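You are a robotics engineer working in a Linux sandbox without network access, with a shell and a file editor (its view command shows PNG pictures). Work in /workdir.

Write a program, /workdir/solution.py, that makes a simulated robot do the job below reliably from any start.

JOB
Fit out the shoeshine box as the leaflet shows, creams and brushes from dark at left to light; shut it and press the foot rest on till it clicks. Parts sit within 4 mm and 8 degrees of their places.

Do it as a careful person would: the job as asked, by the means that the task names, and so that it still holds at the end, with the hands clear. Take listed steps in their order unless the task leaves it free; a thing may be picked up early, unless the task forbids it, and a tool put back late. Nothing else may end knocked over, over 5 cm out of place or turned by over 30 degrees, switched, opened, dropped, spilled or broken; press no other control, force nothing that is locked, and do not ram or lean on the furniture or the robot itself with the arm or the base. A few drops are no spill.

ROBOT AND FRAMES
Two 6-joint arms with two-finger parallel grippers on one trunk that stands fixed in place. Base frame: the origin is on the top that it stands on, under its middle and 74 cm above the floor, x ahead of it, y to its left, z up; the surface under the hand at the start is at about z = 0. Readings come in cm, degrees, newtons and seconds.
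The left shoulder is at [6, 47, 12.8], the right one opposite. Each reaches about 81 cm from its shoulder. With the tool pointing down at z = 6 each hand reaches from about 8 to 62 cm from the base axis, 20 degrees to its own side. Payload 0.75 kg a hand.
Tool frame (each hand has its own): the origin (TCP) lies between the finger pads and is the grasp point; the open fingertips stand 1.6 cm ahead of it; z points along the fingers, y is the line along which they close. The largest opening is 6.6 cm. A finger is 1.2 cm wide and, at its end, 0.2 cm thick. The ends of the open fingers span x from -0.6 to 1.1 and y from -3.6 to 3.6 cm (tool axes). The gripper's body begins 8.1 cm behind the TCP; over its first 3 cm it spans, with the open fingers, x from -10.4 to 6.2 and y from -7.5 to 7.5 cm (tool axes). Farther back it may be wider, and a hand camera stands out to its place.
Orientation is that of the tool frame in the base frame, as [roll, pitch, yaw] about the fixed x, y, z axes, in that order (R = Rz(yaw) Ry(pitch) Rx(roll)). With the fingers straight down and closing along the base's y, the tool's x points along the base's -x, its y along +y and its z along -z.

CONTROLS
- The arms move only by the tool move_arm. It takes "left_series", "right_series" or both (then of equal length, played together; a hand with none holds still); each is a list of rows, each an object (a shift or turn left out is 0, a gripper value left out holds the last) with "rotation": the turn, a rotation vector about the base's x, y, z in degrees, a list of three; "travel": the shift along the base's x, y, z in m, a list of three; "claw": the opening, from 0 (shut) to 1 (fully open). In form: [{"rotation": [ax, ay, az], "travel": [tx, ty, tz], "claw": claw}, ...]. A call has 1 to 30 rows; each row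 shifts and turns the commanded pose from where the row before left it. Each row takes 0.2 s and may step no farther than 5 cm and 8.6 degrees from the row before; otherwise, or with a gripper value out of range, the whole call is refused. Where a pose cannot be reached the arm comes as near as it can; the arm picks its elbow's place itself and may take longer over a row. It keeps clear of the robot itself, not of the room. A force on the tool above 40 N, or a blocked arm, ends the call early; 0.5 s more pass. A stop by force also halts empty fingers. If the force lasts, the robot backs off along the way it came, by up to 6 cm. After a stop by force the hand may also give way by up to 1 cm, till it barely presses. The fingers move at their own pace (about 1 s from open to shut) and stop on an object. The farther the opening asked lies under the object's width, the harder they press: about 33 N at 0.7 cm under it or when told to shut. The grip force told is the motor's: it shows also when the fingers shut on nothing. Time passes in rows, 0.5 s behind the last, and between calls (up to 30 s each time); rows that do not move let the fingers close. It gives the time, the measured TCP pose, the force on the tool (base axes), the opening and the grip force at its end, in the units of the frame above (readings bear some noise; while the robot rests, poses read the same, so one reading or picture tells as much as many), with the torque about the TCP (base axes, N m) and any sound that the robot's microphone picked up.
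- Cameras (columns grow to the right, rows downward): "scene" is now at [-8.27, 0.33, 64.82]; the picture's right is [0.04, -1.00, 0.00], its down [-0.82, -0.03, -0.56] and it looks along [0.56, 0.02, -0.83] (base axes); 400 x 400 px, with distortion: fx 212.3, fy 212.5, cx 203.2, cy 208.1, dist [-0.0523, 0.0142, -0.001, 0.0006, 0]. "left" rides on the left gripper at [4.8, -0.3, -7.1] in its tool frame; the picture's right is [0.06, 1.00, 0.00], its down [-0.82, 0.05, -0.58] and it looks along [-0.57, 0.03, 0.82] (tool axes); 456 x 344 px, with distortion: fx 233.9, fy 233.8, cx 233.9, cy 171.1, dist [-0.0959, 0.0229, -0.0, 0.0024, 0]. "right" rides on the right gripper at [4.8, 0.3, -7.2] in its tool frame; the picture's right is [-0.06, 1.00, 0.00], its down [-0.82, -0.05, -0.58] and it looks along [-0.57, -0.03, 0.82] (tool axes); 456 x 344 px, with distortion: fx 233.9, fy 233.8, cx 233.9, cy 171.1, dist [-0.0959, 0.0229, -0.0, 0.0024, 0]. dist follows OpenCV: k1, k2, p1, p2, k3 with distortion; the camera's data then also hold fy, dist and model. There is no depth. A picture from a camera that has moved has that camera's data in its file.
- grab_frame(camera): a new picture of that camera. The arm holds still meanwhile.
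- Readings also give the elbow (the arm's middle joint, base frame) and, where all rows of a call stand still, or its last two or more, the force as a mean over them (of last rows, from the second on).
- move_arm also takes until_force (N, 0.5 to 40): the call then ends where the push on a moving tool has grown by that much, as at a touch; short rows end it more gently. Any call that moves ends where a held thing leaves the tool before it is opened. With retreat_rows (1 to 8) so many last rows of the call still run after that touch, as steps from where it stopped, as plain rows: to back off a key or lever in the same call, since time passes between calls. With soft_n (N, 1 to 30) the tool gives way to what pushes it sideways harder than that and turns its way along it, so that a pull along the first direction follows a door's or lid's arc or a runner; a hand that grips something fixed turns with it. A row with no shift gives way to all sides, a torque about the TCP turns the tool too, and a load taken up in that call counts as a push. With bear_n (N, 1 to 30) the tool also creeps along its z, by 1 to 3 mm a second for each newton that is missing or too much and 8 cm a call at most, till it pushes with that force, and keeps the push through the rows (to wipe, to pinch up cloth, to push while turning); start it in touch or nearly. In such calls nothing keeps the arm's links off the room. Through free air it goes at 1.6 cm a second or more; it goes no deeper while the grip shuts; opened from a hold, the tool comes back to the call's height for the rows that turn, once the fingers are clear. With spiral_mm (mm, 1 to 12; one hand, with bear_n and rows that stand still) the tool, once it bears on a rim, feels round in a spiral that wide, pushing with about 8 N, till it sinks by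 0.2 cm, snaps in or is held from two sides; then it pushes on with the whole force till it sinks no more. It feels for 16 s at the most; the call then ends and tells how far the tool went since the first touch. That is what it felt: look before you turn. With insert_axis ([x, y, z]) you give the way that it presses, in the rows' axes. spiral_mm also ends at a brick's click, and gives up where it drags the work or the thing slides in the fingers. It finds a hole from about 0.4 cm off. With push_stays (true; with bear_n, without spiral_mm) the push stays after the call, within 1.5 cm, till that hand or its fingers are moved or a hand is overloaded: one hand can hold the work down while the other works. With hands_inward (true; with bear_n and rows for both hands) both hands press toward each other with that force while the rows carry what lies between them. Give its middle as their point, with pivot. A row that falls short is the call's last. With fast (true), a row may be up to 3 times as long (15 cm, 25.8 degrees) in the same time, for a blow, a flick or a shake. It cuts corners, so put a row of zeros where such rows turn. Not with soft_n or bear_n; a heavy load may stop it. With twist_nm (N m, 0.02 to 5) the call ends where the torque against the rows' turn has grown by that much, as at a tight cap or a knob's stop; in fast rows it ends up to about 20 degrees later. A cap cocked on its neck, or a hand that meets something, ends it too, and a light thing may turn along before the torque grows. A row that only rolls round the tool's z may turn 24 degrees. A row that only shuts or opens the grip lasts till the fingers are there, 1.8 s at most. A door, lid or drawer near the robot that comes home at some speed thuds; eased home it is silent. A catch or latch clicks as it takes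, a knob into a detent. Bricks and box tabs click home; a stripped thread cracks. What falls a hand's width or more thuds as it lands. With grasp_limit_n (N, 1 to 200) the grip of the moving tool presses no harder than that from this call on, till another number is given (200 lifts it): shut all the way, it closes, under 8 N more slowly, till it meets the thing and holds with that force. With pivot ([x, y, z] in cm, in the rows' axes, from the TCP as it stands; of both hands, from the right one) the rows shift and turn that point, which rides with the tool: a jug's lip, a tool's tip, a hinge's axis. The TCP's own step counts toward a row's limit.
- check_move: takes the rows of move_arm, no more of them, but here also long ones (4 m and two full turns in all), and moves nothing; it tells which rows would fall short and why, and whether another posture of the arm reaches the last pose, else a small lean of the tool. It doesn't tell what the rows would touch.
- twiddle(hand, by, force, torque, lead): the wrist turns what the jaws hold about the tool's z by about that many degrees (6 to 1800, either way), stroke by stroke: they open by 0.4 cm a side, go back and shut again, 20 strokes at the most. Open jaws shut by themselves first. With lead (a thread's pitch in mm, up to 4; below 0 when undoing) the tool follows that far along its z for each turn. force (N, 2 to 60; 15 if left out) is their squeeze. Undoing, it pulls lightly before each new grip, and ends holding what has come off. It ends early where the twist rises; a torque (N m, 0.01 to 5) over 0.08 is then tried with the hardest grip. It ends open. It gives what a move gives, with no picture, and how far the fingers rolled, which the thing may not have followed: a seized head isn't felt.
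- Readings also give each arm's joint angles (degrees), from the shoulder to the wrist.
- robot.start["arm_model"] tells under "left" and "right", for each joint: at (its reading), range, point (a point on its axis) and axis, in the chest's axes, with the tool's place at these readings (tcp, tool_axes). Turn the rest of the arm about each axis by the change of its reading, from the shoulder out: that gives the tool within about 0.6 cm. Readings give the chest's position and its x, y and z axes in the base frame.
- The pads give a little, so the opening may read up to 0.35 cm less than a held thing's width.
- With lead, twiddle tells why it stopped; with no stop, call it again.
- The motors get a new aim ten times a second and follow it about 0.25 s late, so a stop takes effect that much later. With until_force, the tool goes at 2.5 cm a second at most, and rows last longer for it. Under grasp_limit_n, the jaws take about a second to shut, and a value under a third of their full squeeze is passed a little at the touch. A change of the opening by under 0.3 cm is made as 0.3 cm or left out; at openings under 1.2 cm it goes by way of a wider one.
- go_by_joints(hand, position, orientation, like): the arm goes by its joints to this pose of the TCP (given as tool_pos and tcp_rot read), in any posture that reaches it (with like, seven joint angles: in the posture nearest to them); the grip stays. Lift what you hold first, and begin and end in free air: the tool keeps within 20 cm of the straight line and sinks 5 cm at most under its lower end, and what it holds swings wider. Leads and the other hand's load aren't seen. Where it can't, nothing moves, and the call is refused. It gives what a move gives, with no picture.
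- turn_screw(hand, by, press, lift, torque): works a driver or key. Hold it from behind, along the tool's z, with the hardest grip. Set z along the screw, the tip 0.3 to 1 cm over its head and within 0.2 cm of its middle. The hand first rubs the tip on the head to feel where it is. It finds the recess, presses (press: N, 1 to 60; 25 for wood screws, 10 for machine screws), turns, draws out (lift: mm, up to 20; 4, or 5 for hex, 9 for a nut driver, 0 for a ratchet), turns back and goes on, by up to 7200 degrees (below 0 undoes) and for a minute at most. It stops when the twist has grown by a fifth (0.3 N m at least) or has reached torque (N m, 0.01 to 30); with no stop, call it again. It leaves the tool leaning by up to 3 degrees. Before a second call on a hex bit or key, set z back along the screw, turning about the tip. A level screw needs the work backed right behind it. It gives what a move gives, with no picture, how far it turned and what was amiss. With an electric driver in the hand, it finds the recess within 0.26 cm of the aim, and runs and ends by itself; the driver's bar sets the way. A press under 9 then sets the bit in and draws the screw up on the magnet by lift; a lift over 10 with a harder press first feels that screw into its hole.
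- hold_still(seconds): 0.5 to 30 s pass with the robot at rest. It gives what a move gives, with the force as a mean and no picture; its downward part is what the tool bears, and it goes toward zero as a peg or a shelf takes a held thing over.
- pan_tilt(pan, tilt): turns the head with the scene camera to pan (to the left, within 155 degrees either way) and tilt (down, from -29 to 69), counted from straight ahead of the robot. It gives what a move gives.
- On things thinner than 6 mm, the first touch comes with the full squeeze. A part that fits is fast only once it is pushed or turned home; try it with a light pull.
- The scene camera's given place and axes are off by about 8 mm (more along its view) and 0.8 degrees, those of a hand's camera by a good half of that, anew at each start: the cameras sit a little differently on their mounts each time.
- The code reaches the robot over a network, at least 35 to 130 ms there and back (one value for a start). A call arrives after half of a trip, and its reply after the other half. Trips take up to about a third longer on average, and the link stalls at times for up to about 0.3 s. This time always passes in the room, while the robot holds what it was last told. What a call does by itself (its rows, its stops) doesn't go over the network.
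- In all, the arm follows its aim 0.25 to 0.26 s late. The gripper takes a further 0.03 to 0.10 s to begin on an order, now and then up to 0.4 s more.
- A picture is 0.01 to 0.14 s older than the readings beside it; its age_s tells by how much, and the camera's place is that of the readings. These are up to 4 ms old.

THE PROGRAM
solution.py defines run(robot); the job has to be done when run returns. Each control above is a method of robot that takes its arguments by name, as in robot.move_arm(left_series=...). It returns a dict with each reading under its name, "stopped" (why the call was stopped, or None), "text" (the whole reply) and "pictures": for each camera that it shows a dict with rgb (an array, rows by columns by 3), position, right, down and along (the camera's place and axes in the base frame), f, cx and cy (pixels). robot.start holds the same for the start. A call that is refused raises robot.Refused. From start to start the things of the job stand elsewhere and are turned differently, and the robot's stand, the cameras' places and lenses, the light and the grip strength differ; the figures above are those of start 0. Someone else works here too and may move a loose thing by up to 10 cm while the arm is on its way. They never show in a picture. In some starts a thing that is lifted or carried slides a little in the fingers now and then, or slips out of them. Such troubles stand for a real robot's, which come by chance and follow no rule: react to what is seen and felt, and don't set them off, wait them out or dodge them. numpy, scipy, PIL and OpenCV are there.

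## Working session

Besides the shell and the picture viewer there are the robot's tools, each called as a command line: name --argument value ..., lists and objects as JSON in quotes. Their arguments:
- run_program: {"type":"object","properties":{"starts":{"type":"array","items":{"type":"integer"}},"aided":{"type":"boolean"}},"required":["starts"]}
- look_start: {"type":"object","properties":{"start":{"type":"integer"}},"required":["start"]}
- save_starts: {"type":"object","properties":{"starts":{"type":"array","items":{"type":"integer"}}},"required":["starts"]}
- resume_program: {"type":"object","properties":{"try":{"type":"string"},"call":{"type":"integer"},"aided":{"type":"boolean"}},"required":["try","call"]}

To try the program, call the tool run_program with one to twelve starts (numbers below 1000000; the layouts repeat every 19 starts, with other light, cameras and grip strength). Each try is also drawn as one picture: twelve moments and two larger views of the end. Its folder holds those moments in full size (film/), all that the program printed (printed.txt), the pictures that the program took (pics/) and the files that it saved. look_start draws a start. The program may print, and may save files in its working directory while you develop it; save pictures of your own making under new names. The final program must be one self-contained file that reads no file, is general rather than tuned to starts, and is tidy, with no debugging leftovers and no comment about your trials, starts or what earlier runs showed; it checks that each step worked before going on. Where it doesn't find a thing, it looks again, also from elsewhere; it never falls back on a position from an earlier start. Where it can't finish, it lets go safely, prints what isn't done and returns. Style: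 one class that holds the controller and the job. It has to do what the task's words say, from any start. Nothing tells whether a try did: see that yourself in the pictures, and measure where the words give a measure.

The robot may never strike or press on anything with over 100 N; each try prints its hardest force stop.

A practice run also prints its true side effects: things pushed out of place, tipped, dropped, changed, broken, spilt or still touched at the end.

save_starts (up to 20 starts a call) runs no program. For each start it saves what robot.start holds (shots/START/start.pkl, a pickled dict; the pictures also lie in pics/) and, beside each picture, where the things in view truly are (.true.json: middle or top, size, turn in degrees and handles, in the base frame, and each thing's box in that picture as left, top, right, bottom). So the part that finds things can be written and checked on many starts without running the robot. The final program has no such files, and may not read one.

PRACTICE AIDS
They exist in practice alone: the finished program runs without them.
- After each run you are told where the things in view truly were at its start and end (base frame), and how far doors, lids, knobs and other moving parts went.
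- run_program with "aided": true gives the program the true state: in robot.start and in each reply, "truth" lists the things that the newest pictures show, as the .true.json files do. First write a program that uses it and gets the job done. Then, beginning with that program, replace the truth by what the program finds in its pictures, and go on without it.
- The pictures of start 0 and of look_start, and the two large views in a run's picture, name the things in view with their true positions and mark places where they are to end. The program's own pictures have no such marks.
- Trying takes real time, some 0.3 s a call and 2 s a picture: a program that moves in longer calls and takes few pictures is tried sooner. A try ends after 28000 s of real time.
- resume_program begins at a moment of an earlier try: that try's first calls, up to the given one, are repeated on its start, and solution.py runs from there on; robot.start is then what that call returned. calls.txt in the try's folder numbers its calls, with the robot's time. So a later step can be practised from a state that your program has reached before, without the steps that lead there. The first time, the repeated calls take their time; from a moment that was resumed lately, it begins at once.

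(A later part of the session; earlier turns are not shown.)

```bash
cd /workdir && cat src/a_geo.py src/b_model.py
```

```text
"""Fit out the shoeshine box with two arms.

Lengths are in cm and angles in degrees; poses are 4 x 4 matrices. One Kalman
filter holds the poses of all things and the errors of the arms and cameras.
It is fed by fitting the edges of small solid models to the pictures. Grasps,
hand-overs and paths are searched against the same models.
"""
from functools import lru_cache
from types import SimpleNamespace

import cv2
import numpy as np
from scipy.linalg import block_diag
from scipy.spatial import ConvexHull
from scipy.spatial.transform import Rotation

HANDS = ("left", "right")
OTHER = {"left": "right", "right": "left"}
X, Y, Z = np.eye(3)


# ---------------------------------------------------------------- geometry

def pose(rotation=np.eye(3), position=(0, 0, 0)):
    rotation, position = np.asarray(rotation, float), np.asarray(position, float)
    T = np.zeros(np.broadcast_shapes(rotation.shape[:-2], position.shape[:-1]) + (4, 4))
    T[..., :3, :3], T[..., :3, 3], T[..., 3, 3] = rotation, position, 1
    return T


def turn(axis, degrees):
    """Rotation matrices about the coordinate axis 0, 1 or 2."""
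    angle = np.radians(degrees)
    R = np.zeros(np.shape(angle) + (3, 3))
    i, j = (axis + 1) % 3, (axis + 2) % 3
    R[..., axis, axis] = 1
    R[..., i, i] = R[..., j, j] = np.cos(angle)
    R[..., j, i], R[..., i, j] = np.sin(angle), -np.sin(angle)
    return R


def at(x=0.0, y=0.0, z=0.0, yaw=0.0):
    return pose(turn(2, yaw), (x, y, z))


def inv(T):
    R = np.swapaxes(T[..., :3, :3], -1, -2)
    return pose(R, -(R @ T[..., :3, 3:])[..., 0])


def apply(T, points):
    return points @ np.swapaxes(T[..., :3, :3], -1, -2) + T[..., None, :3, 3]


def shifted(T, step):
    return pose(position=step) @ T


def motion(v):
    """The pose of a small motion: a shift and a rotation vector."""
    return pose(Rotation.from_rotvec(v[3:], degrees=True).as_matrix(), v[:3])


def twist(T):
    return np.r_[T[:3, 3], Rotation.from_matrix(T[:3, :3]).as_rotvec(degrees=True)]


def adjoint(T):
    """Carries small motions from the frame T to the frame that T is given in."""
    R, A = T[:3, :3], np.zeros((6, 6))
    A[:3, :3] = A[3:, 3:] = R
    A[:3, 3:] = np.radians(np.cross(T[:3, 3], R.T).T)
    return A


def unit(v):
    return v / np.maximum(norm(v), 1e-9)[..., None]


def norm(v):
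    return np.linalg.norm(v, axis=-1)


def angle_between(a, b):
    return np.degrees(np.arccos(np.clip((unit(a) * unit(b)).sum(-1), -1, 1)))


# -------------------------------------------------------------- kinematics

CRANK = 11.23  # the elbow sits this far ahead of the upper arm's beam


def arm_geometry(model, chest):
    """Link lengths and joint ranges; the listed third joint does not move."""
    points, moving = np.array(model["point"]), [0, 1, 3, 4, 5, 6]
    return SimpleNamespace(
        shoulder=points[1] + chest, upper=norm(points[3] - points[1]),
        fore=norm(points[5] - points[3]), hand=norm(model["tcp"] - points[5]),
        low=np.array(model["range"])[moving, 0], high=np.array(model["range"])[moving, 1])


def links(arm, q):
    """Poses of the upper arm, the forearm and the tool for joint angles q."""
    R1 = turn(2, q[..., 0]) @ turn(1, q[..., 1])
    R2 = R1 @ turn(1, q[..., 2] - 90)
    R3 = R2 @ turn(0, q[..., 3]) @ turn(1, q[..., 4]) @ turn(0, q[..., 5]) @ turn(1, 90)
    elbow = arm.shoulder + arm.upper * R1 @ turn(1, CRANK)[:, 2]
    tip = elbow + arm.fore * R2[..., 0] + arm.hand * R3[..., 2]
    return pose(R1, arm.shoulder), pose(R2, elbow), pose(R3, tip)


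def solve(arm, T):
    """Joint angles for tool poses, with the elbow up and the wrist bent down."""
    wrist = T[..., :3, 3] - arm.hand * T[..., :3, 2] - arm.shoulder
    azimuth = np.degrees(np.arctan2(wrist[..., 1], wrist[..., 0]))
    cosine = (norm(wrist) ** 2 - arm.upper ** 2 - arm.fore ** 2) / (2 * arm.upper * arm.fore)
    bend = np.arccos(np.clip(cosine, -1, 1))
    slope = (np.arctan2(norm(wrist[..., :2]), wrist[..., 2])
             - np.arctan2(arm.fore * np.sin(bend), arm.upper + arm.fore * np.cos(bend)))
    shoulder, elbow = np.degrees(slope) - CRANK, np.degrees(bend) + CRANK
    forearm = turn(2, azimuth) @ turn(1, shoulder + elbow - 90)
    M = np.swapaxes(forearm, -1, -2) @ T[..., :3, :3] @ turn(1, -90)
    hand = (np.arctan2(M[..., 1, 0], -M[..., 2, 0]), np.arccos(np.clip(M[..., 0, 0], -1, 1)),
            np.arctan2(M[..., 0, 1], M[..., 0, 2]))
    return np.stack([azimuth, shoulder, elbow, *np.degrees(hand)], -1)


# ------------------------------------------------------------ solid models

(BLUE, TABLE, WOOD, PALE, BLACK, BROWN, WHITE, CREAM, GREY, RED, ORANGE, BRASS,
 CARD, ROBOT) = range(14)
UNKNOWN = -1
BOARD_TOP = 0.9


def solid(corners, colour, form="hull", step=0.4):
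    """A convex body: its planes, and samples of its edges with both face normals."""
    corners = np.array(corners, float)
    hull = ConvexHull(corners)
    planes, face = np.unique(np.round(hull.equations, 5) + 0.0, axis=0, return_inverse=True)
    normals, samples = planes[face.ravel(), :3], []
    for i, (triangle, neighbours) in enumerate(zip(hull.simplices, hull.neighbors)):
        for k, j in enumerate(neighbours):
            if j > i and normals[i] @ normals[j] < 0.9999:
                a, b = corners[np.delete(triangle, k)]
                count = max(1, round(norm(b - a) / step))
                samples += [(a + (b - a) * (n + 0.5) / count, unit(b - a), normals[i], normals[j])
                            for n in range(count)]
    low, high = corners.min(0), corners.max(0)
    return SimpleNamespace(planes=planes, samples=np.array(samples), colour=colour, form=form,
                           centre=(low + high) / 2, half=(high - low) / 2,
                           radius=norm(corners - (low + high) / 2).max())


def span(a):
    return (-a, a) if np.isscalar(a) else a


def block(x, y, z, colour, step=0.4):
    corners = [(a, b, c) for a in span(x) for b in span(y) for c in span(z)]
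    return solid(corners, colour, "block", step)


def drum(radius, z, colour, x=0.0, y=0.0, bevel=0.0):
    rings = [(radius, z[0]), (radius, z[1] - bevel), (radius - bevel, z[1])]
    corners = [(x + r * np.cos(a), y + r * np.sin(a), h)
               for a in np.radians(range(0, 360, 15)) for r, h in rings]
    return solid(corners, colour, "drum")


def shape(solids, painted=()):
    """A rigid body of several solids; painted ones are seen but have no bulk."""
    low = np.min([s.centre - s.half for s in solids], 0)
    high = np.max([s.centre + s.half for s in solids], 0)
    seen = [*solids, *painted]
    return SimpleNamespace(solids=solids, seen=seen, samples=np.vstack([s.samples for s in seen]),
                           centre=(low + high) / 2, half=(high - low) / 2)


def ribs(x, y, z, along):
    """The two ribs of a groove for a divider that runs along x or y."""
    sides = (np.array([-0.85, -0.35]), np.array([0.35, 0.85]))
    if along == "x":
        return [block(x, y + side, z, PALE) for side in sides]
    return [block(x + side, y, z, PALE) for side in sides]


def box_shape():
    z, rib = (0.8, 7.4), (0.8, 4.8)
    return shape(
        [block(8.4, 12.9, (0, 0.8), WOOD), block((-8.4, -7.5), 12.9, z, WOOD),
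         block((7.5, 8.4), 12.9, z, WOOD), block(7.5, (-12.9, -12), z, WOOD),
         block(7.5, (12, 12.9), z, WOOD), block(2.8, (-15.9, -12.9), (0, 4), WOOD),
         block(5.5, (12.9, 16.5), (0, 3), WOOD),
         *ribs(0, (-12, -11.3), rib, "y"), *ribs(0, (11.3, 12), rib, "y"),
         *ribs((6.8, 7.5), 0, rib, "x"), *ribs((-7.5, -6.8), 4, rib, "x"),
         *ribs((-7.5, -6.8), -4, rib, "x")],
        [block(1.6, (-15.15, -14.55), (3.9, 4.01), BLACK),
         *(drum(0.65, (2.9, 3.01), BLACK, x, 14.9) for x in (-3.2, 3.2))])


def jar_shape(colour):
    return shape([drum(2.27, (0, 0.9), colour), drum(2.27, (0.9, 3.0), PALE),
                  drum(2.27, (3.0, 3.7), colour), drum(2.35, (3.7, 5.2), colour, bevel=0.1)])


def brush_shape(colour, bristles):
    back = [(a * x, b * y, z) for a in (-1, 1) for b in (-1, 1)
            for x, y, z in ((2, 4.8, 2.2), (1.8, 5, 2.2), (2, 4.8, 3.2), (1.8, 5, 3.2),
                            (1.8, 4.8, 3.4))]
    return shape([solid(back, colour, "block"), block(1.7, 4.6, (0, 2.2), bristles)])


def foot_shape():
    outline = ((1.2, -5.65), (1.76, -5.1), (2.55, 2.4), (1.94, 4.56), (0.63, 5.65))
    plate = [(s * x, y, z) for s in (-1, 1) for x, y in outline for z in (1.6, 2.1)]
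    return shape([block(2, (-3.6, 3.35), (0, 1.6), GREY), solid(plate, GREY),
                  block(1.9, (-2.25, -1.75), (2.1, 2.7), GREY)])


def horn_shape():
    outline = ((1.5, 0), (1.5, 2.9), (0.89, 9.9), (0.38, 10.5))
    return shape([solid([(s * x, y, z) for s in (-1, 1) for y in (-0.2, 0.2)
                         for x, z in outline], RED)])


def leaflet_shape():
    sheet = apply(pose(turn(1, -28), (8.7, 0, 0.2)),
                  np.array([(x, y, z) for x in span(0.2) for y in span(21) for z in (0, 29.7)]))
    struts = [[(x, y + d, z) for x, z in ((8.5, 0.3), (-7.5, 0.3), (-1.8, 19.5)) for d in (-0.15, 0.15)]
              for y in (-12.5, 12.5)]
    return shape([solid(sheet, CARD, "slab", step=1), block(9.65, 21, (0, 0.3), CARD, step=1),
                  *(solid(strut, CARD, step=1) for strut in struts)])


def divider_stand(at_y):
    return shape([block(x, (y - 0.5, y + 0.5), (0, 1.1), PALE)
                  for x in ((-1.02, -0.35), (0.35, 1.02)) for y in (-at_y, at_y)])


SHAPES = {
    "table": shape([block((-12, 69), 72, (-3, 0), TABLE, step=50)]),
    "board": shape([block(16.5, 42.15, (0, BOARD_TOP), BLUE, step=1)]),
    "leaflet": leaflet_shape(),
    "box": box_shape(),
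    "lid": shape([block(8.4, 12.9, (0.55, 1.25), WOOD), block(7.4, 11.9, (0, 0.55), WOOD),
                  block(2, 3.45, (1.25, 4.45), WOOD),
                  *(drum(0.37, (4.45, 5.5), BRASS, 0, y, 0.1) for y in (-2, 2))]),
    "long divider": shape([block(0.3, 11.9, (0, 4), PALE), *ribs((0.3, 1), 0, (0, 3.9), "x"),
                           *ribs((-1, -0.3), 4, (0, 3.9), "x"),
                           *ribs((-1, -0.3), -4, (0, 3.9), "x")]),
    "short divider": shape([block(0.3, 3.5, (0, 4), PALE)]),
    "black cream": jar_shape(BLACK),
    "brown cream": jar_shape(BROWN),
    "white cream": jar_shape(WHITE),
    "black brush": brush_shape(BLACK, BLACK),
    "cream brush": brush_shape(CREAM, PALE),
    "foot rest": foot_shape(),
    "dauber": shape([drum(0.58, (0, 6.2), ORANGE), drum(1.25, (6.2, 7.55), ORANGE),
                     drum(1.18, (7.55, 9.1), GREY, bevel=0.25)]),
    "shoe horn": horn_shape(),
}
STANDS = {
    "long divider": divider_stand(9.5),
    "short divider": divider_stand(2.5),
    "dauber": shape([drum(1.3, (0, 2), PALE)]),
    "shoe horn": shape([block(2.3, 1, (0, 2.1), PALE)]),
}

# Sections of a finger: z, the range in x, and the range in y from its tip's pad outward.
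FINGER = np.array([(1.6, -0.11, 0.89, 0.0, 0.15), (-4.4, -2.3, 2.1, 0.62, 2.75),
                   (-8.1, -2.3, 2.1, 0.3, 2.2)])
PINCH = np.array([0.35, 0, 1.1])  # the middle of the fingers' hold, in the tool frame
WIDEST = 6.61
PALM = (((-2, 2), (-7.5, 7.5), (-10.3, -8.1)), ((-10.4, -2), (-2.4, 2.4), (-13, -8.3)),
        ((2, 6.2), (-1.6, 1.6), (-11, -8.3)), ((-3, 3), (-3, 3), (-22, -10.3)))
UPPER_ARM = (((-2.3, 2.3), (-3, 3), (5, 32.3)), ((2.3, 8.5), (-3, 3), (27.7, 32.3)))
FOREARM = (((0, 30), (-2.7, 2.7), (-2.5, 2.5)),)


@lru_cache(maxsize=256)
def fingers_shape(width, grown=0.0, sections=3):
    """The fingers at an opening, in the tool frame."""
    sections = FINGER[:sections] + grown * np.array([1, -1, 1, -1, 1])
    return shape([solid([(x, side * (width / 2 + y), z) for z, *s in sections
                         for x in s[:2] for y in s[2:]], ROBOT, step=0.25) for side in (-1, 1)])


@lru_cache(maxsize=16)
def link_shape(blocks, grown=0.0):
    return shape([block(*(np.add(side, (-grown, grown)) for side in sides), ROBOT, step=50)
                  for sides in blocks])


def filling(blocks):
    """Balls (x, y, z, radius) that fill some blocks."""
    balls = []
    for low, high in np.swapaxes(np.array(blocks, float), 1, 2):
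        radius = (high - low).min() / 2
        axes = [np.linspace(a + radius, b - radius, max(2, int((b - a) / radius / 1.3 + 0.3)))
                if b - a > 2.6 * radius else [(a + b) / 2] for a, b in zip(low, high)]
        balls += [(x, y, z, 1.15 * radius) for x in axes[0] for y in axes[1] for z in axes[2]]
    return np.array(balls)


def finger_filling():
    """Balls along the finger on the +y side, its pad at y = 0."""
    balls = []
    for z in (1.5, 1.1, 0.6, 0.1, -0.5, -1.1, -1.8, -2.6, -3.5, -4.4, -5.6, -7):
        x0, x1, y0, y1 = (np.interp(-z, -FINGER[:, 0], column) for column in FINGER[:, 1:].T)
        radius = (y1 - y0) / 2
        balls += [(x, y0 + radius, z, radius) for x in np.linspace(x0 + radius, x1 - radius, 3)]
        balls += [(x, y1 - 0.08, z, 0.08) for x in (x0 + 0.08, x1 - 0.08)]
    return np.array(balls)


FINGER_BALLS, PALM_BALLS = finger_filling(), filling(PALM)
UPPER_BALLS, FORE_BALLS = filling(UPPER_ARM), filling(FOREARM)


def finger_balls(width):
    """The balls of both fingers, one set for each opening given."""
    finger = FINGER_BALLS + np.asarray(width)[..., None, None] * (0, 0.5, 0, 0)
    return np.concatenate([finger, finger * (1, -1, 1, 1)], -2)


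def distance(body, points):
    """Signed distance of points from a solid; for a hull, a lower bound of it."""
    if body.form in ("hull", "slab"):
        d = points @ body.planes[:, :3].T + body.planes[:, 3]
    else:
        d = np.abs(points - body.centre) - body.half
    if body.form == "hull":
        return d.max(-1)
    if body.form == "drum":
        d = np.c_[norm(points[:, :2] - body.centre[:2]) - body.half[0], d[:, 2]]
    return norm(np.maximum(d, 0)) + np.minimum(d.max(-1), 0)


def clearance(obstacles, poses, balls, limit):
    """For each pose, the room (up to limit) between its balls and a list of (shape, pose)."""
    centres = apply(poses, balls[..., :3])
    points = centres.reshape(-1, 3)
    radii = np.broadcast_to(balls[..., 3], centres.shape[:-1]).ravel()
    room = np.full(len(points), float(limit))
    columns, reach = np.ascontiguousarray(points.T), radii + limit
    for body, T in obstacles:
        centre, half = apply(T, body.centre)[0], np.abs(T[:3, :3]) @ body.half
        near = np.nonzero(np.abs(columns[2] - centre[2]) < half[2] + reach)[0]
        for k in (1, 0):
            near = near[np.abs(columns[k, near] - centre[k]) < half[k] + reach[near]]
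        local, size, far = (points[near] - T[:3, 3]) @ T[:3, :3], radii[near], reach[near]
        for part in body.solids if len(near) else ():
            k = part.half.argmin()
            close = np.nonzero(np.abs(local[:, k] - part.centre[k]) < part.half[k] + far)[0]
            gap = distance(part, local[close]) - size[close]
            room[near[close]] = np.minimum(room[near[close]], gap)
    return room.reshape(centres.shape[:-1]).min(-1)
```

```bash
cd /workdir && cat src/c_vision.py src/e_plan.py
```

```text
# ------------------------------------------------------------------ vision

# Log colours are handled as brightness and two opponent hues.
OPPONENT = np.array([(1 / 3, 1 / 3, 1 / 3), (0.9, 0, -0.9), (-0.6, 1.2, -0.6)], np.float32).T
DARK_OFFSET = 14
# For each colour: the mean of these three, then their spread. The last row is UNKNOWN.
COLOURS = np.array([
    (4.80, -0.35, 0.00, 0.25, 0.08, 0.05),
    (5.20, 0.50, 0.10, 0.25, 0.10, 0.05),
    (4.40, 0.75, -0.10, 0.45, 0.20, 0.07),
    (4.95, 0.50, 0.10, 0.40, 0.13, 0.06),
    (3.85, 0.00, 0.00, 0.40, 0.13, 0.07),
    (4.50, 0.80, -0.15, 0.35, 0.20, 0.07),
    (5.40, 0.05, 0.00, 0.20, 0.10, 0.05),
    (5.30, 0.22, 0.06, 0.20, 0.10, 0.05),
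    (4.30, 0.00, 0.00, 0.30, 0.10, 0.06),
    (4.35, 1.10, -0.70, 0.35, 0.30, 0.20),
    (4.80, 0.75, 0.03, 0.35, 0.20, 0.07),
    (4.90, 0.90, 0.25, 0.40, 0.30, 0.15),
    (5.15, 0.05, 0.02, 0.35, 0.10, 0.05),
    (3.90, 0.00, 0.00, 0.40, 0.10, 0.06),
    (4.80, 0.30, 0.00, 0.70, 0.50, 0.20)], np.float32)


def camera(picture):
    rgb = picture["rgb"].astype(np.float32) + DARK_OFFSET
    grey = rgb.mean(2)
    smooth = (cv2.GaussianBlur(grey, (0, 0), 0.5)[..., None]
              + cv2.GaussianBlur(rgb - grey[..., None], (0, 0), 0.9))
    axes = Rotation.from_matrix(np.c_[picture["right"], picture["down"], picture["along"]])
    return SimpleNamespace(
        image=np.maximum(smooth, 5), size=np.array(grey.shape[::-1]), tint=np.zeros(3),
        focal=np.array([picture["f"], picture.get("fy", picture["f"])]),
        middle=np.array([picture["cx"], picture["cy"]]),
        lens=np.array(picture.get("dist", np.zeros(5)), float),
        given=pose(axes.as_matrix(), picture["position"]))


def distort(cam, m):
    k1, k2, p1, p2, k3 = cam.lens
    x, y = m[..., 0], m[..., 1]
    r2 = np.minimum(x * x + y * y, 4)
    radial = 1 + r2 * (k1 + r2 * (k2 + r2 * k3))
    return np.stack([x * radial + 2 * p1 * x * y + p2 * (r2 + 2 * x * x),
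                     y * radial + 2 * p2 * x * y + p1 * (r2 + 2 * y * y)], -1)


def project(cam, points):
    return distort(cam, points[..., :2] / np.maximum(points[..., 2:], 0.5)) * cam.focal + cam.middle


def rays(cam, pixels):
    m = wanted = (pixels - cam.middle) / cam.focal
    for _ in range(5):
        m = m + wanted - distort(cam, m)
    return unit(np.c_[m, np.ones(len(m))])


def in_picture(cam, points, margin=3):
    pixels = project(cam, points)
    return (points[..., 2] > 2) & ((pixels > margin) & (pixels < cam.size - 1 - margin)).all(-1)


def cast(items, directions):
    """Distance, colour and normal where rays first meet a list of (shape, pose)."""
    depth = np.full(len(directions), 1e3)
    colour, normal = np.full(len(directions), UNKNOWN), np.zeros((len(directions), 3))
    for body, T in items:
        eye, R = inv(T)[:3, 3], T[:3, :3]
        among = rays_near(directions, apply(T, body.centre)[0], norm(body.half))
        local = directions[among] @ R
        for part in body.seen if len(among) else ():
            near = rays_near(local, part.centre - eye, part.radius)
            if not len(near):
                continue
            rate = local[near] @ part.planes[:, :3].T + 1e-12
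            t = -(part.planes[:, :3] @ eye + part.planes[:, 3]) / rate
            entries = np.where(rate < 0, t, -1e9)
            first, index = entries.max(1), among[near]
            hit = (first > 0) & (first < np.where(rate > 0, t, 1e9).min(1)) & (first < depth[index])
            index = index[hit]
            depth[index], colour[index] = first[hit], part.colour
            normal[index] = part.planes[entries[hit].argmax(1), :3] @ R.T
    return depth, colour, normal


def rays_near(directions, centre, radius):
    along = directions @ centre
    return np.nonzero((centre @ centre - along ** 2 < radius ** 2) & (along > -radius))[0]


def trace(cam, body, T, others):
    """The edges of a body that should show: points, pixels, normals, colours, Jacobian."""
    point, direction, face_a, face_b = np.swapaxes(body.samples, 0, 1)
    to_eye = inv(T)[:3, 3] - point
    a, b = (face_a * to_eye).sum(1), (face_b * to_eye).sum(1)
    crease = (a > 0) & (b > 0) & ((face_a * face_b).sum(1) < 0.6)
    keep = ((a * b < 0) | crease) & in_picture(cam, apply(T, point))
    point, direction = point[keep], direction[keep]
    seen = apply(T, point)
    pixel = project(cam, seen)
    rates = np.stack([project(cam, apply(T, point + 0.01 * e)) - pixel for e in np.eye(3)], -1) * 100
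    tangent = np.einsum("nij,nj->ni", rates, direction)
    normal = unit(tangent)[:, ::-1] * (-1, 1)
    sides = rays(cam, np.r_[pixel - 0.3 * normal, pixel + 0.3 * normal])
    depth, colour, facing = (v.reshape(2, len(pixel), *v.shape[1:])
                             for v in cast([(body, T), *others], sides))
    shows = ((colour[0] != colour[1]) | ((facing[0] * facing[1]).sum(1) < 0.8)
             | (np.abs(depth[0] - depth[1]) > 0.6))
    keep = (shows & (np.abs(depth.min(0) - norm(seen)) < 0.15 + 0.005 * norm(seen))
            & (norm(tangent) > 0.25 * cam.focal[0] / norm(seen)))
    if body.seen[0].colour != ROBOT:
        keep &= (colour != ROBOT).all(0)
    slope = np.einsum("nij,ni->nj", rates, normal)
    return SimpleNamespace(pixel=pixel[keep], normal=normal[keep], colour=colour[:, keep],
                           length=norm(tangent[keep]),
                           jacobian=np.c_[slope, np.radians(np.cross(point, slope))][keep])


def contrasts(cam, edges, reach):
    """How strongly the expected change of colour shows at offsets across each edge."""
    offsets = np.arange(-reach - 1, reach + 1.01, 0.5)
    profile = 0
    for aside in (-1.2, 0, 1.2):
        start = edges.pixel + aside * edges.normal[:, ::-1] * (1, -1)
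        p = (start[:, None] + offsets[:, None] * edges.normal[:, None]).astype(np.float32)
        profile += cv2.remap(cam.image, p[..., 0], p[..., 1], cv2.INTER_LINEAR,
                             borderMode=cv2.BORDER_REPLICATE) / 3
    profile = (np.log(profile) if reach > 5 else profile / profile.mean(1, keepdims=True)) @ OPPONENT
    change = 0.5 * (profile[:, 4:] - profile[:, :-4]) + profile[:, 3:-1] - profile[:, 1:-3]
    a, b = edges.colour
    known = (a != UNKNOWN) & (b != UNKNOWN) & (norm(COLOURS[b, :3] - COLOURS[a, :3]) > 0.3)
    size = norm(change)
    match = np.einsum("nok,nk->no", change, unit(COLOURS[b, :3] - COLOURS[a, :3]))
    contrast = np.where(known[:, None], 0.8 * np.maximum(match, 0) + 0.2 * size * (match > -0.3 * size), size)
    return offsets[2:-2], contrast, np.where(known, 1.0, 0.6) * np.minimum(edges.length * 0.1, 1)


def saturate(contrast):
    return contrast ** 2 / (contrast ** 2 + 0.04)


def search(J, offsets, contrast, weight, rounds=5, tries=1200):
    """Cross-entropy search for the best fit, with a unit Gaussian prior."""
    gain = saturate(contrast)
    gain = ((gain - 0.7 * gain.mean(1, keepdims=True)) * weight[:, None]).astype(np.float32)
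    random, mean, spread = np.random.default_rng(0), np.zeros(6), np.eye(6)
    for _ in range(rounds):
        u = np.r_[[mean], random.multivariate_normal(mean, spread, tries)]
        blur = max(1.0, 0.5 * np.sqrt(((J @ spread) * J).sum(1).mean()))
        index = np.clip(np.round((u @ J.T - offsets[0]) * 2).astype(int), 0, len(offsets) - 1)
        score = cv2.GaussianBlur(gain, (0, 0), blur, sigmaY=0.01)[np.arange(len(J)), index].sum(1)
        best = u[np.argsort(0.15 * (u ** 2).sum(1) - 100 * score / (weight.sum() + 10))[:tries // 25]]
        mean, spread = best.mean(0), 1.3 * np.cov(best.T) + 1e-6 * np.eye(6)
    return mean


def refine(J, offsets, contrast, weight, u, widths):
    """Robust least squares onto the nearest contrast peaks; gives the data's information."""
    a, b, c = contrast[:, :-2], contrast[:, 1:-1], contrast[:, 2:]
    is_peak = (b > a) & (b >= c)
    order = np.argsort(-b * is_peak, 1)[:, :5]
    place = offsets[1:-1] + 0.25 * (a - c) / np.minimum(a - 2 * b + c, -1e-6) * is_peak
    place, height = (np.take_along_axis(v, order, 1) for v in (place, saturate(b * is_peak)))
    step = np.zeros(6)
    for width in widths:
        share = height * np.exp(-0.5 * ((place - (J @ step)[:, None]) / width) ** 2)
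        share *= (weight / (3 * width ** 2) / (share.sum(1) + 0.15))[:, None]
        information = (J.T * share.sum(1)) @ J
        step = np.linalg.solve(information + np.eye(6), J.T @ (share * place).sum(1) - u)
    found = (height * np.exp(-0.5 * (place - (J @ step)[:, None]) ** 2)).max(1)
    return u + step, information, found


def align(cam, body, T, covariance, others):
    """Fit a body, expected at pose T in the camera's frame, to the picture's edges.

    The result's small motion is root @ u, where u has a unit Gaussian prior."""
    values, vectors = np.linalg.eigh(covariance)
    root, u = vectors * np.sqrt(np.maximum(values, 1e-10)), np.zeros(6)
    edges = trace(cam, body, T, others)
    if len(edges.pixel) < 12:
        return None
    J = edges.jacobian @ root
    doubt = np.percentile(norm(J), 80)
    if doubt > 1.5:
        u = search(J, *contrasts(cam, edges, int(min(3 * doubt + 4, 40))))
    for reach, widths in ((6, (2.2, 2.2, 1.6, 1.6, 1.2)), (4, (1.5, 1.2, 1, 0.8, 0.8, 0.8)))[int(doubt < 0.7):]:
        if u.any():
            edges = trace(cam, body, T @ motion(root @ u), others)
        if len(edges.pixel) < 12:
            return None
        offsets, contrast, weight = contrasts(cam, edges, reach)
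        u, information, edges.found = refine(edges.jacobian @ root, offsets, contrast, weight, u, widths)
    return SimpleNamespace(root=root, u=u, information=information, pose=T @ motion(root @ u),
                           quality=edges.found @ weight / weight.sum(), amount=weight.sum(), edges=edges)


def hues(cam, pixels):
    column, row = np.round(pixels).astype(int).T
    return np.log(cam.image[row, column]) @ OPPONENT - cam.tint


def likelihood(values, colour):
    """Log density of colour values, with a floor for whatever is not modelled."""
    mean, spread = COLOURS[colour, :3], COLOURS[colour, 3:]
    return np.log(np.exp(-0.5 * (((values - mean) / spread) ** 2).sum(-1)) / spread.prod(-1) + 8)


def grid(low, high, step):
    return np.stack(np.meshgrid(*(np.arange(a, b, step) for a, b in zip(low, high))), -1)


def balance(cam, items):
    """Estimate the picture's exposure and colour cast from the things that are known."""
    pixels = grid((4, 4), cam.size - 4, 8).reshape(-1, 2)
    colour = cast(items, rays(cam, pixels))[1]
    known = (colour != UNKNOWN) & (colour != ROBOT)
    pixels, mean, spread = pixels[known], COLOURS[colour[known], :3], COLOURS[colour[known], 3:]
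    for slack in (3, 2, 1.5, 1):
        error = hues(cam, pixels) - mean
        weight = np.exp(-0.5 * ((error / spread / slack) ** 2).sum(1))[:, None] / spread ** 2
        cam.tint = cam.tint + (weight * error).sum(0) / (weight.sum(0) + 100)


def evidence(cam, body, T, others):
    """How much better the colours fit with the body than without: the sum, and the pixels."""
    corners = apply(T, body.centre + body.half * np.array(list(np.ndindex(2, 2, 2))) * 2 - body.half)
    pixels = np.clip(project(cam, corners), 0, cam.size - 1)
    low, high = pixels.min(0), pixels.max(0)
    step = max(1, round(np.sqrt(np.prod(high - low) / 1500)))
    pixels = grid(np.ceil(low), high, step).reshape(-1, 2)
    directions = rays(cam, pixels)
    depth, colour, _ = cast([(body, T)], directions)
    pixels, directions, depth, colour = (v[colour != UNKNOWN] for v in (pixels, directions, depth, colour))
    behind, other, _ = cast(others, directions)
    shows = (depth < behind) & (other != ROBOT)
    values = hues(cam, pixels[shows])
    gain = likelihood(values, colour[shows]) - likelihood(values, other[shows])
    return gain.sum() * step ** 2, shows.sum() * step ** 2


# ---------------------------------------------------------------- planning

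def handling(turns, pinches, gates=(), drops=(0.1,), tilts=((0, 0),)):
    """How a kind of part is handled.

    turns: in how many ways, about its z, it looks the same.
    pinches: (closing axis, width, cost, points) of the places where it can be held.
    gates: the heights over its seat at which it enters something tight.
    drops, tilts: the heights and the tilts (axis, degrees) at which it may be let go."""
    releases = [(pose(turn(axis, tilt), (0, 0, drop + 2 * np.radians(abs(tilt)))),
                 drop * (0.3 if gates else 1) + 0.04 * abs(tilt))
                for drop in drops for axis, tilt in tilts]
    return SimpleNamespace(turns=pose(turn(2, np.arange(turns) * 360 / turns)), pinches=pinches,
                           gates=gates, releases=releases)


def spots(xs, ys, zs):
    return [(x, y, z) for x in xs for y in ys for z in zs]


JAR = handling(24, [(0, 4.7, 0.1, [(0, 0, 4.3)]), (0, 4.54, 0, [(0, 0, 2.4)])], drops=(0.1, 0.5))
BRUSH = handling(2, [(0, 4, 0, spots([0], (-3.6, -2.4, -1.2, 0, 1.2, 2.4, 3.6), [2.7]))],
                 drops=(0.1, 0.5, 0.9), tilts=[(1, tilt) for tilt in (0, -3, 3, -6, 6)])
HANDLING = {
    "long divider": handling(1, [(0, 0.6, 0, spots([0], (-10.5, -9, -7.5, -6.5, 6.5, 7.5, 9, 10.5), (2, 2.8)))],
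                             gates=(6.6, 4), drops=(0.1, 1.5)),
    "short divider": handling(2, [(0, 0.6, 0, spots([0], (-2.6, -1.3, 0, 1.3, 2.6), (2, 2.8)))],
                              gates=(4,), drops=(0.1, 1.5)),
    "black cream": JAR, "brown cream": JAR, "white cream": JAR,
    "black brush": BRUSH, "cream brush": BRUSH,
    "lid": handling(2, [(0, 4, 0, spots([0], (-1, 0, 1), [2.8]))], gates=(0.55,), drops=(0,)),
    "foot rest": handling(1, [(0, 4, 0, spots([0], (-2.6, -1.8), [1.1])), (0, 5, 0.5, spots([0], (1.4, 2.2), [1.5]))],
                          gates=(1.05,), drops=(0.3,)),
    "dauber": handling(24, [(0, 2.5, 0, [(0, 0, 6.9)]), (0, 1.16, 0.5, [(0, 0, 4)])],
                       gates=(2.5,), drops=(0.1, 1)),
    "shoe horn": handling(2, [(1, 0.4, 0, spots([0], [0], (3.5, 5, 6.5, 8, 9.2)))],
                          gates=(3.5,), drops=(0.1, 1.5)),
}
# The leaflet's steps: the part, what it sits on, and its place there.
STEPS = (
    ("long divider", "box", at(0, 0, 0.8)),
    ("short divider", "box", at(-3.9, -4, 0.8, 90)),
    ("short divider", "box", at(-3.9, 4, 0.8, 90)),
    ("short divider", "box", at(3.9, 0, 0.8, 90)),
    ("black cream", "box", at(-3.9, -8.1, 0.8)),
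    ("brown cream", "box", at(-3.9, 0, 0.8)),
    ("white cream", "box", at(-3.9, 8.1, 0.8)),
    ("black brush", "box", at(3.9, -6.15, 0.8)),
    ("cream brush", "box", at(3.9, 6.15, 0.8)),
    ("lid", "box", at(0, 0, 6.85)),
    ("foot rest", "lid", at(0, 0, 4.45)),
    ("dauber", "box", at(-3.2, 14.9, 0.5)),
    ("dauber", "box", at(3.2, 14.9, 0.5)),
    ("shoe horn", "box", at(0, -14.85, 0.5)),
)

LOWEST = np.array([-170, -60, 27, -168, 12, -168])
HIGHEST = np.array([170, 67, 150, 168, 108, 168])
EASY = np.array([10, 6, 14, 15, 15, 15])  # a joint this far inside its range costs nothing
LEVERS = np.array([1, 1, 0.8, 0.35, 0.35, 0.25])  # cm that the hand moves for a degree
ARM_ROOM, PALM_ROOM = (1.0, 3.0), (0.7, 2.2)  # the least room, and ample room
STANDOFF = 6.0
HANDOVER_COST = 2.5
SKEW_COST = 0.2


def strain(room, least, ample):
    """Nothing with ample room, 1 with the least that is allowed, infinite below that."""
    return np.where(room < least, np.inf, (np.maximum(ample - room, 0) / (ample - least)) ** 2)


def posture_cost(q):
    return strain(np.minimum(q - LOWEST, HIGHEST - q), 0, EASY).sum(-1)


def arm_clearance(obstacles, upper, fore):
    return np.minimum(clearance(obstacles, upper, UPPER_BALLS, ARM_ROOM[1]),
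                      clearance(obstacles, fore, FORE_BALLS, ARM_ROOM[1]))


def reach_cost(arm, stations, width, obstacles, finger_room):
    """The cost of the worst of some tool poses, for many such sets (the first index is the station's)."""
    q = solve(arm, np.array(stations))
    leaps = np.abs(np.diff(q, axis=0)).max((0, 2), initial=0) > 45
    costs = posture_cost(q) + np.where(leaps, np.inf, 0)
    width = np.broadcast_to(width, q.shape[1])
    for angles, cost in zip(q, costs):
        for check in (
                lambda k: strain(arm_clearance(obstacles, *links(arm, angles[k])[:2]), *ARM_ROOM),
                lambda k: strain(clearance(obstacles, links(arm, angles[k])[2], PALM_BALLS, PALM_ROOM[1]), *PALM_ROOM),
                lambda k: strain(clearance(obstacles, links(arm, angles[k])[2], finger_balls(width[k]),
                                           finger_room[1]), *finger_room)):
            left = np.isfinite(costs).all(0)
            cost[left] += check(left)
    return costs.max(0)


@lru_cache(maxsize=None)
def grasps(kind):
    """Tool poses in the part's frame that hold it, with their widths and costs."""
    poses, widths, costs, body = [], [], [], SHAPES[kind]
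    for axis, width, cost, points in HANDLING[kind].pinches:
        facing = np.roll(np.eye(3), axis - 1, 0) @ turn(1, np.arange(0, 360, 10))
        for point in points:
            for flip in (0, 180):
                poses += list(pose(facing @ turn(2, flip), point) @ at(*-PINCH))
                widths += [width] * len(facing)
                costs += [cost + 0.08 * norm(point - body.centre)] * len(facing)
    poses, widths, costs, itself = np.array(poses), np.array(widths), np.array(costs), [(body, at())]
    keep = ((clearance(itself, poses, finger_balls(widths + 0.7), 1) > 0.25)
            & (clearance(itself, poses, PALM_BALLS, 2) > 1))
    return SimpleNamespace(poses=poses[keep], widths=widths[keep], costs=costs[keep])


@lru_cache(maxsize=None)
def all_grasps(kind):
    """The same for each of the turns in which the part looks alike."""
    table, turns = grasps(kind), HANDLING[kind].turns
    return SimpleNamespace(poses=(turns[:, None] @ table.poses).reshape(-1, 4, 4),
                           widths=np.tile(table.widths, len(turns)), costs=np.tile(table.costs, len(turns)))


def varied(poses, costs, count, apart=2.5):
    """The indices of some cheap tool poses that differ from each other."""
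    marks = apply(poses, np.array([PINCH, PINCH, PINCH, (2, 0, -6)])).reshape(-1, 12)
    costs, chosen = costs.copy(), []
    while len(chosen) < count and np.isfinite(costs.min()):
        chosen.append(costs.argmin())
        costs[norm(marks - marks[chosen[-1]]) < apart] = np.inf
    return np.array(chosen, int)


def backed(T, length):
    return T @ at(z=-length)


def picking_cost(arm, tools, widths, obstacles, rise):
    """For each tool pose, the least cost of picking there, and the pose, a little askew if need be."""
    best, where = np.full(len(tools), np.inf), tools.copy()
    pinches = apply(tools, PINCH[None])[:, 0]
    for skew in (0, -5, 5, -10, 10):
        T = shifted(at(yaw=skew) @ shifted(tools, -pinches), pinches)
        stations = [T, backed(T, STANDOFF / 2), backed(T, STANDOFF), shifted(T, rise * Z)]
        cost = SKEW_COST * abs(skew) + reach_cost(arm, stations, widths + 0.6, obstacles, (0.15, 0.9))
        better = cost < best
        best[better], where[better] = cost[better], T[better]
    return best, where


def placing_cost(arm, kind, seat, rise, grips, widths, obstacles):
    """For each grip, the least cost of putting the part on its seat, and the pose to let go in."""
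    turns = HANDLING[kind].turns
    best, where = np.full(len(grips), np.inf), np.zeros((len(grips), 4, 4))
    for release, extra in HANDLING[kind].releases:
        tools = ((release @ turns)[:, None] @ grips).reshape(-1, 4, 4)
        stations = [seat @ shifted(tools, height * Z) for height in np.array([0, 0.4, 1]) * (rise - release[2, 3])]
        cost = extra + reach_cost(arm, stations, np.tile(widths + 0.4, len(turns)), obstacles, (0.05, 0.6))
        cost = cost.reshape(len(turns), -1) + (0.3 * np.arange(2)[:, None] if len(turns) == 2 else 0)
        better = cost.min(0) < best
        best[better], where[better] = cost.min(0)[better], (release @ turns)[cost.argmin(0)][better]
    return best, where


def sharing_cost(grip, width, others, widths):
    """The cost of a second hand taking hold beside a first that then draws back."""
    first = [(body, backed(grip, back)) for back in (0, STANDOFF)
             for body in (fingers_shape(round(width + 1, 1)), link_shape(PALM))]
    cost = np.zeros(len(others))
    for back in (0, STANDOFF):
        left = np.isfinite(cost)
        cost[left] += strain(clearance(first, backed(others[left], back), PALM_BALLS, 3.5), 1.5, 3.5)
        left = np.isfinite(cost)
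        cost[left] += strain(clearance(first, backed(others[left], back), finger_balls(widths[left] + 1.2), 1.5), 0.5, 1.5)
    return cost


@lru_cache(maxsize=None)
def sharing_row(kind, k):
    """For each grasp of a kind, the cost of sharing the part with grasp k."""
    table, every = grasps(kind), all_grasps(kind)
    costs = sharing_cost(table.poses[k], table.widths[k], every.poses, every.widths)
    return costs.reshape(-1, len(table.poses)).min(0)


def relay_cost(kind, onward):
    """For each grasp, the cost of handing over to another hand whose grasps cost this much."""
    table = grasps(kind)
    rows = [onward[k] + sharing_row(kind, k) for k in varied(table.poses, onward, 12, 4)]
    return HANDOVER_COST + table.costs + np.min(rows + [np.full(len(onward), np.inf)], 0)


@lru_cache(maxsize=1)
def attitudes():
    return Rotation.random(1500, random_state=0).as_matrix()


def meeting(giver, grip, taker, other, places, obstacles):
    """The least cost of a hand-over at one of some places, and the part's pose there."""
    parts = pose(attitudes()[:, None], places).reshape(-1, 4, 4) @ at(*-(grip[:3, 3] + other[:3, 3]) / 2)
    sides = ((giver, grip), (taker, other))
    ease = 0.02 * parts[:, 2, 3] + 0.002 * angle_between(parts[:, :3, 2], Z)
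    rough = ease + sum(posture_cost(solve(arm, backed(parts @ G, back))) for arm, G in sides for back in (0, STANDOFF))
    few = np.argsort(rough)[:150]
    cost = ease[few] + sum(reach_cost(arm, [parts[few] @ G, backed(parts[few] @ G, STANDOFF)], WIDEST, obstacles, (3, 5))
                           for arm, G in sides)
    return cost.min(), parts[few[cost.argmin()]]


def viewpoints(mount, target, distances, tilts):
    """Tool poses from which the hand's camera has a point in the free part of its picture."""
    toward = turn(2, np.arange(0, 360, 20))[:, None] @ turn(1, 180 - np.array(tilts))
    eyes = pose(toward, target).reshape(-1, 1, 4, 4) @ pose(position=-np.outer(distances, Z))
    return eyes.reshape(-1, 1, 4, 4) @ pose(turn(2, np.arange(0, 360, 20)) @ turn(0, -15)) @ inv(mount)


def resample(points, lengths, shares):
    along = np.r_[0, np.cumsum(lengths + 1e-9)]
    return np.stack([np.interp(shares * along[-1], along, column) for column in points.T], -1)


def best_route(arm, routes, load, obstacles):
    """Of some routes through joint space with the same ends, the roomiest short one."""
    lengths = norm(np.diff(routes, axis=1) * LEVERS)
    count = int(lengths.sum(1).max() / 2.5) + 8
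    q = np.array([resample(route, steps, np.linspace(0, 1, count)) for route, steps in zip(routes, lengths)])
    upper, fore, tool = links(arm, q)
    cost = 0.02 * lengths.sum(1) + np.where((q < LOWEST - 5) | (q > HIGHEST + 2), np.inf, 0).sum((1, 2))
    for room, least, ample in ((arm_clearance(obstacles, upper, fore), 1.2, ARM_ROOM[1]),
                               (clearance(obstacles, tool, PALM_BALLS, 4), 1.5, 4),
                               (clearance(obstacles, tool, load, 4), 1.5, 4)):
        least = min(least, room[0, [0, -1]].min() - 0.2)
        cost += strain(room, least, ample).mean(1) * lengths.sum(1) * 0.5
    return routes[cost.argmin()] if np.isfinite(cost.min()) else None
```

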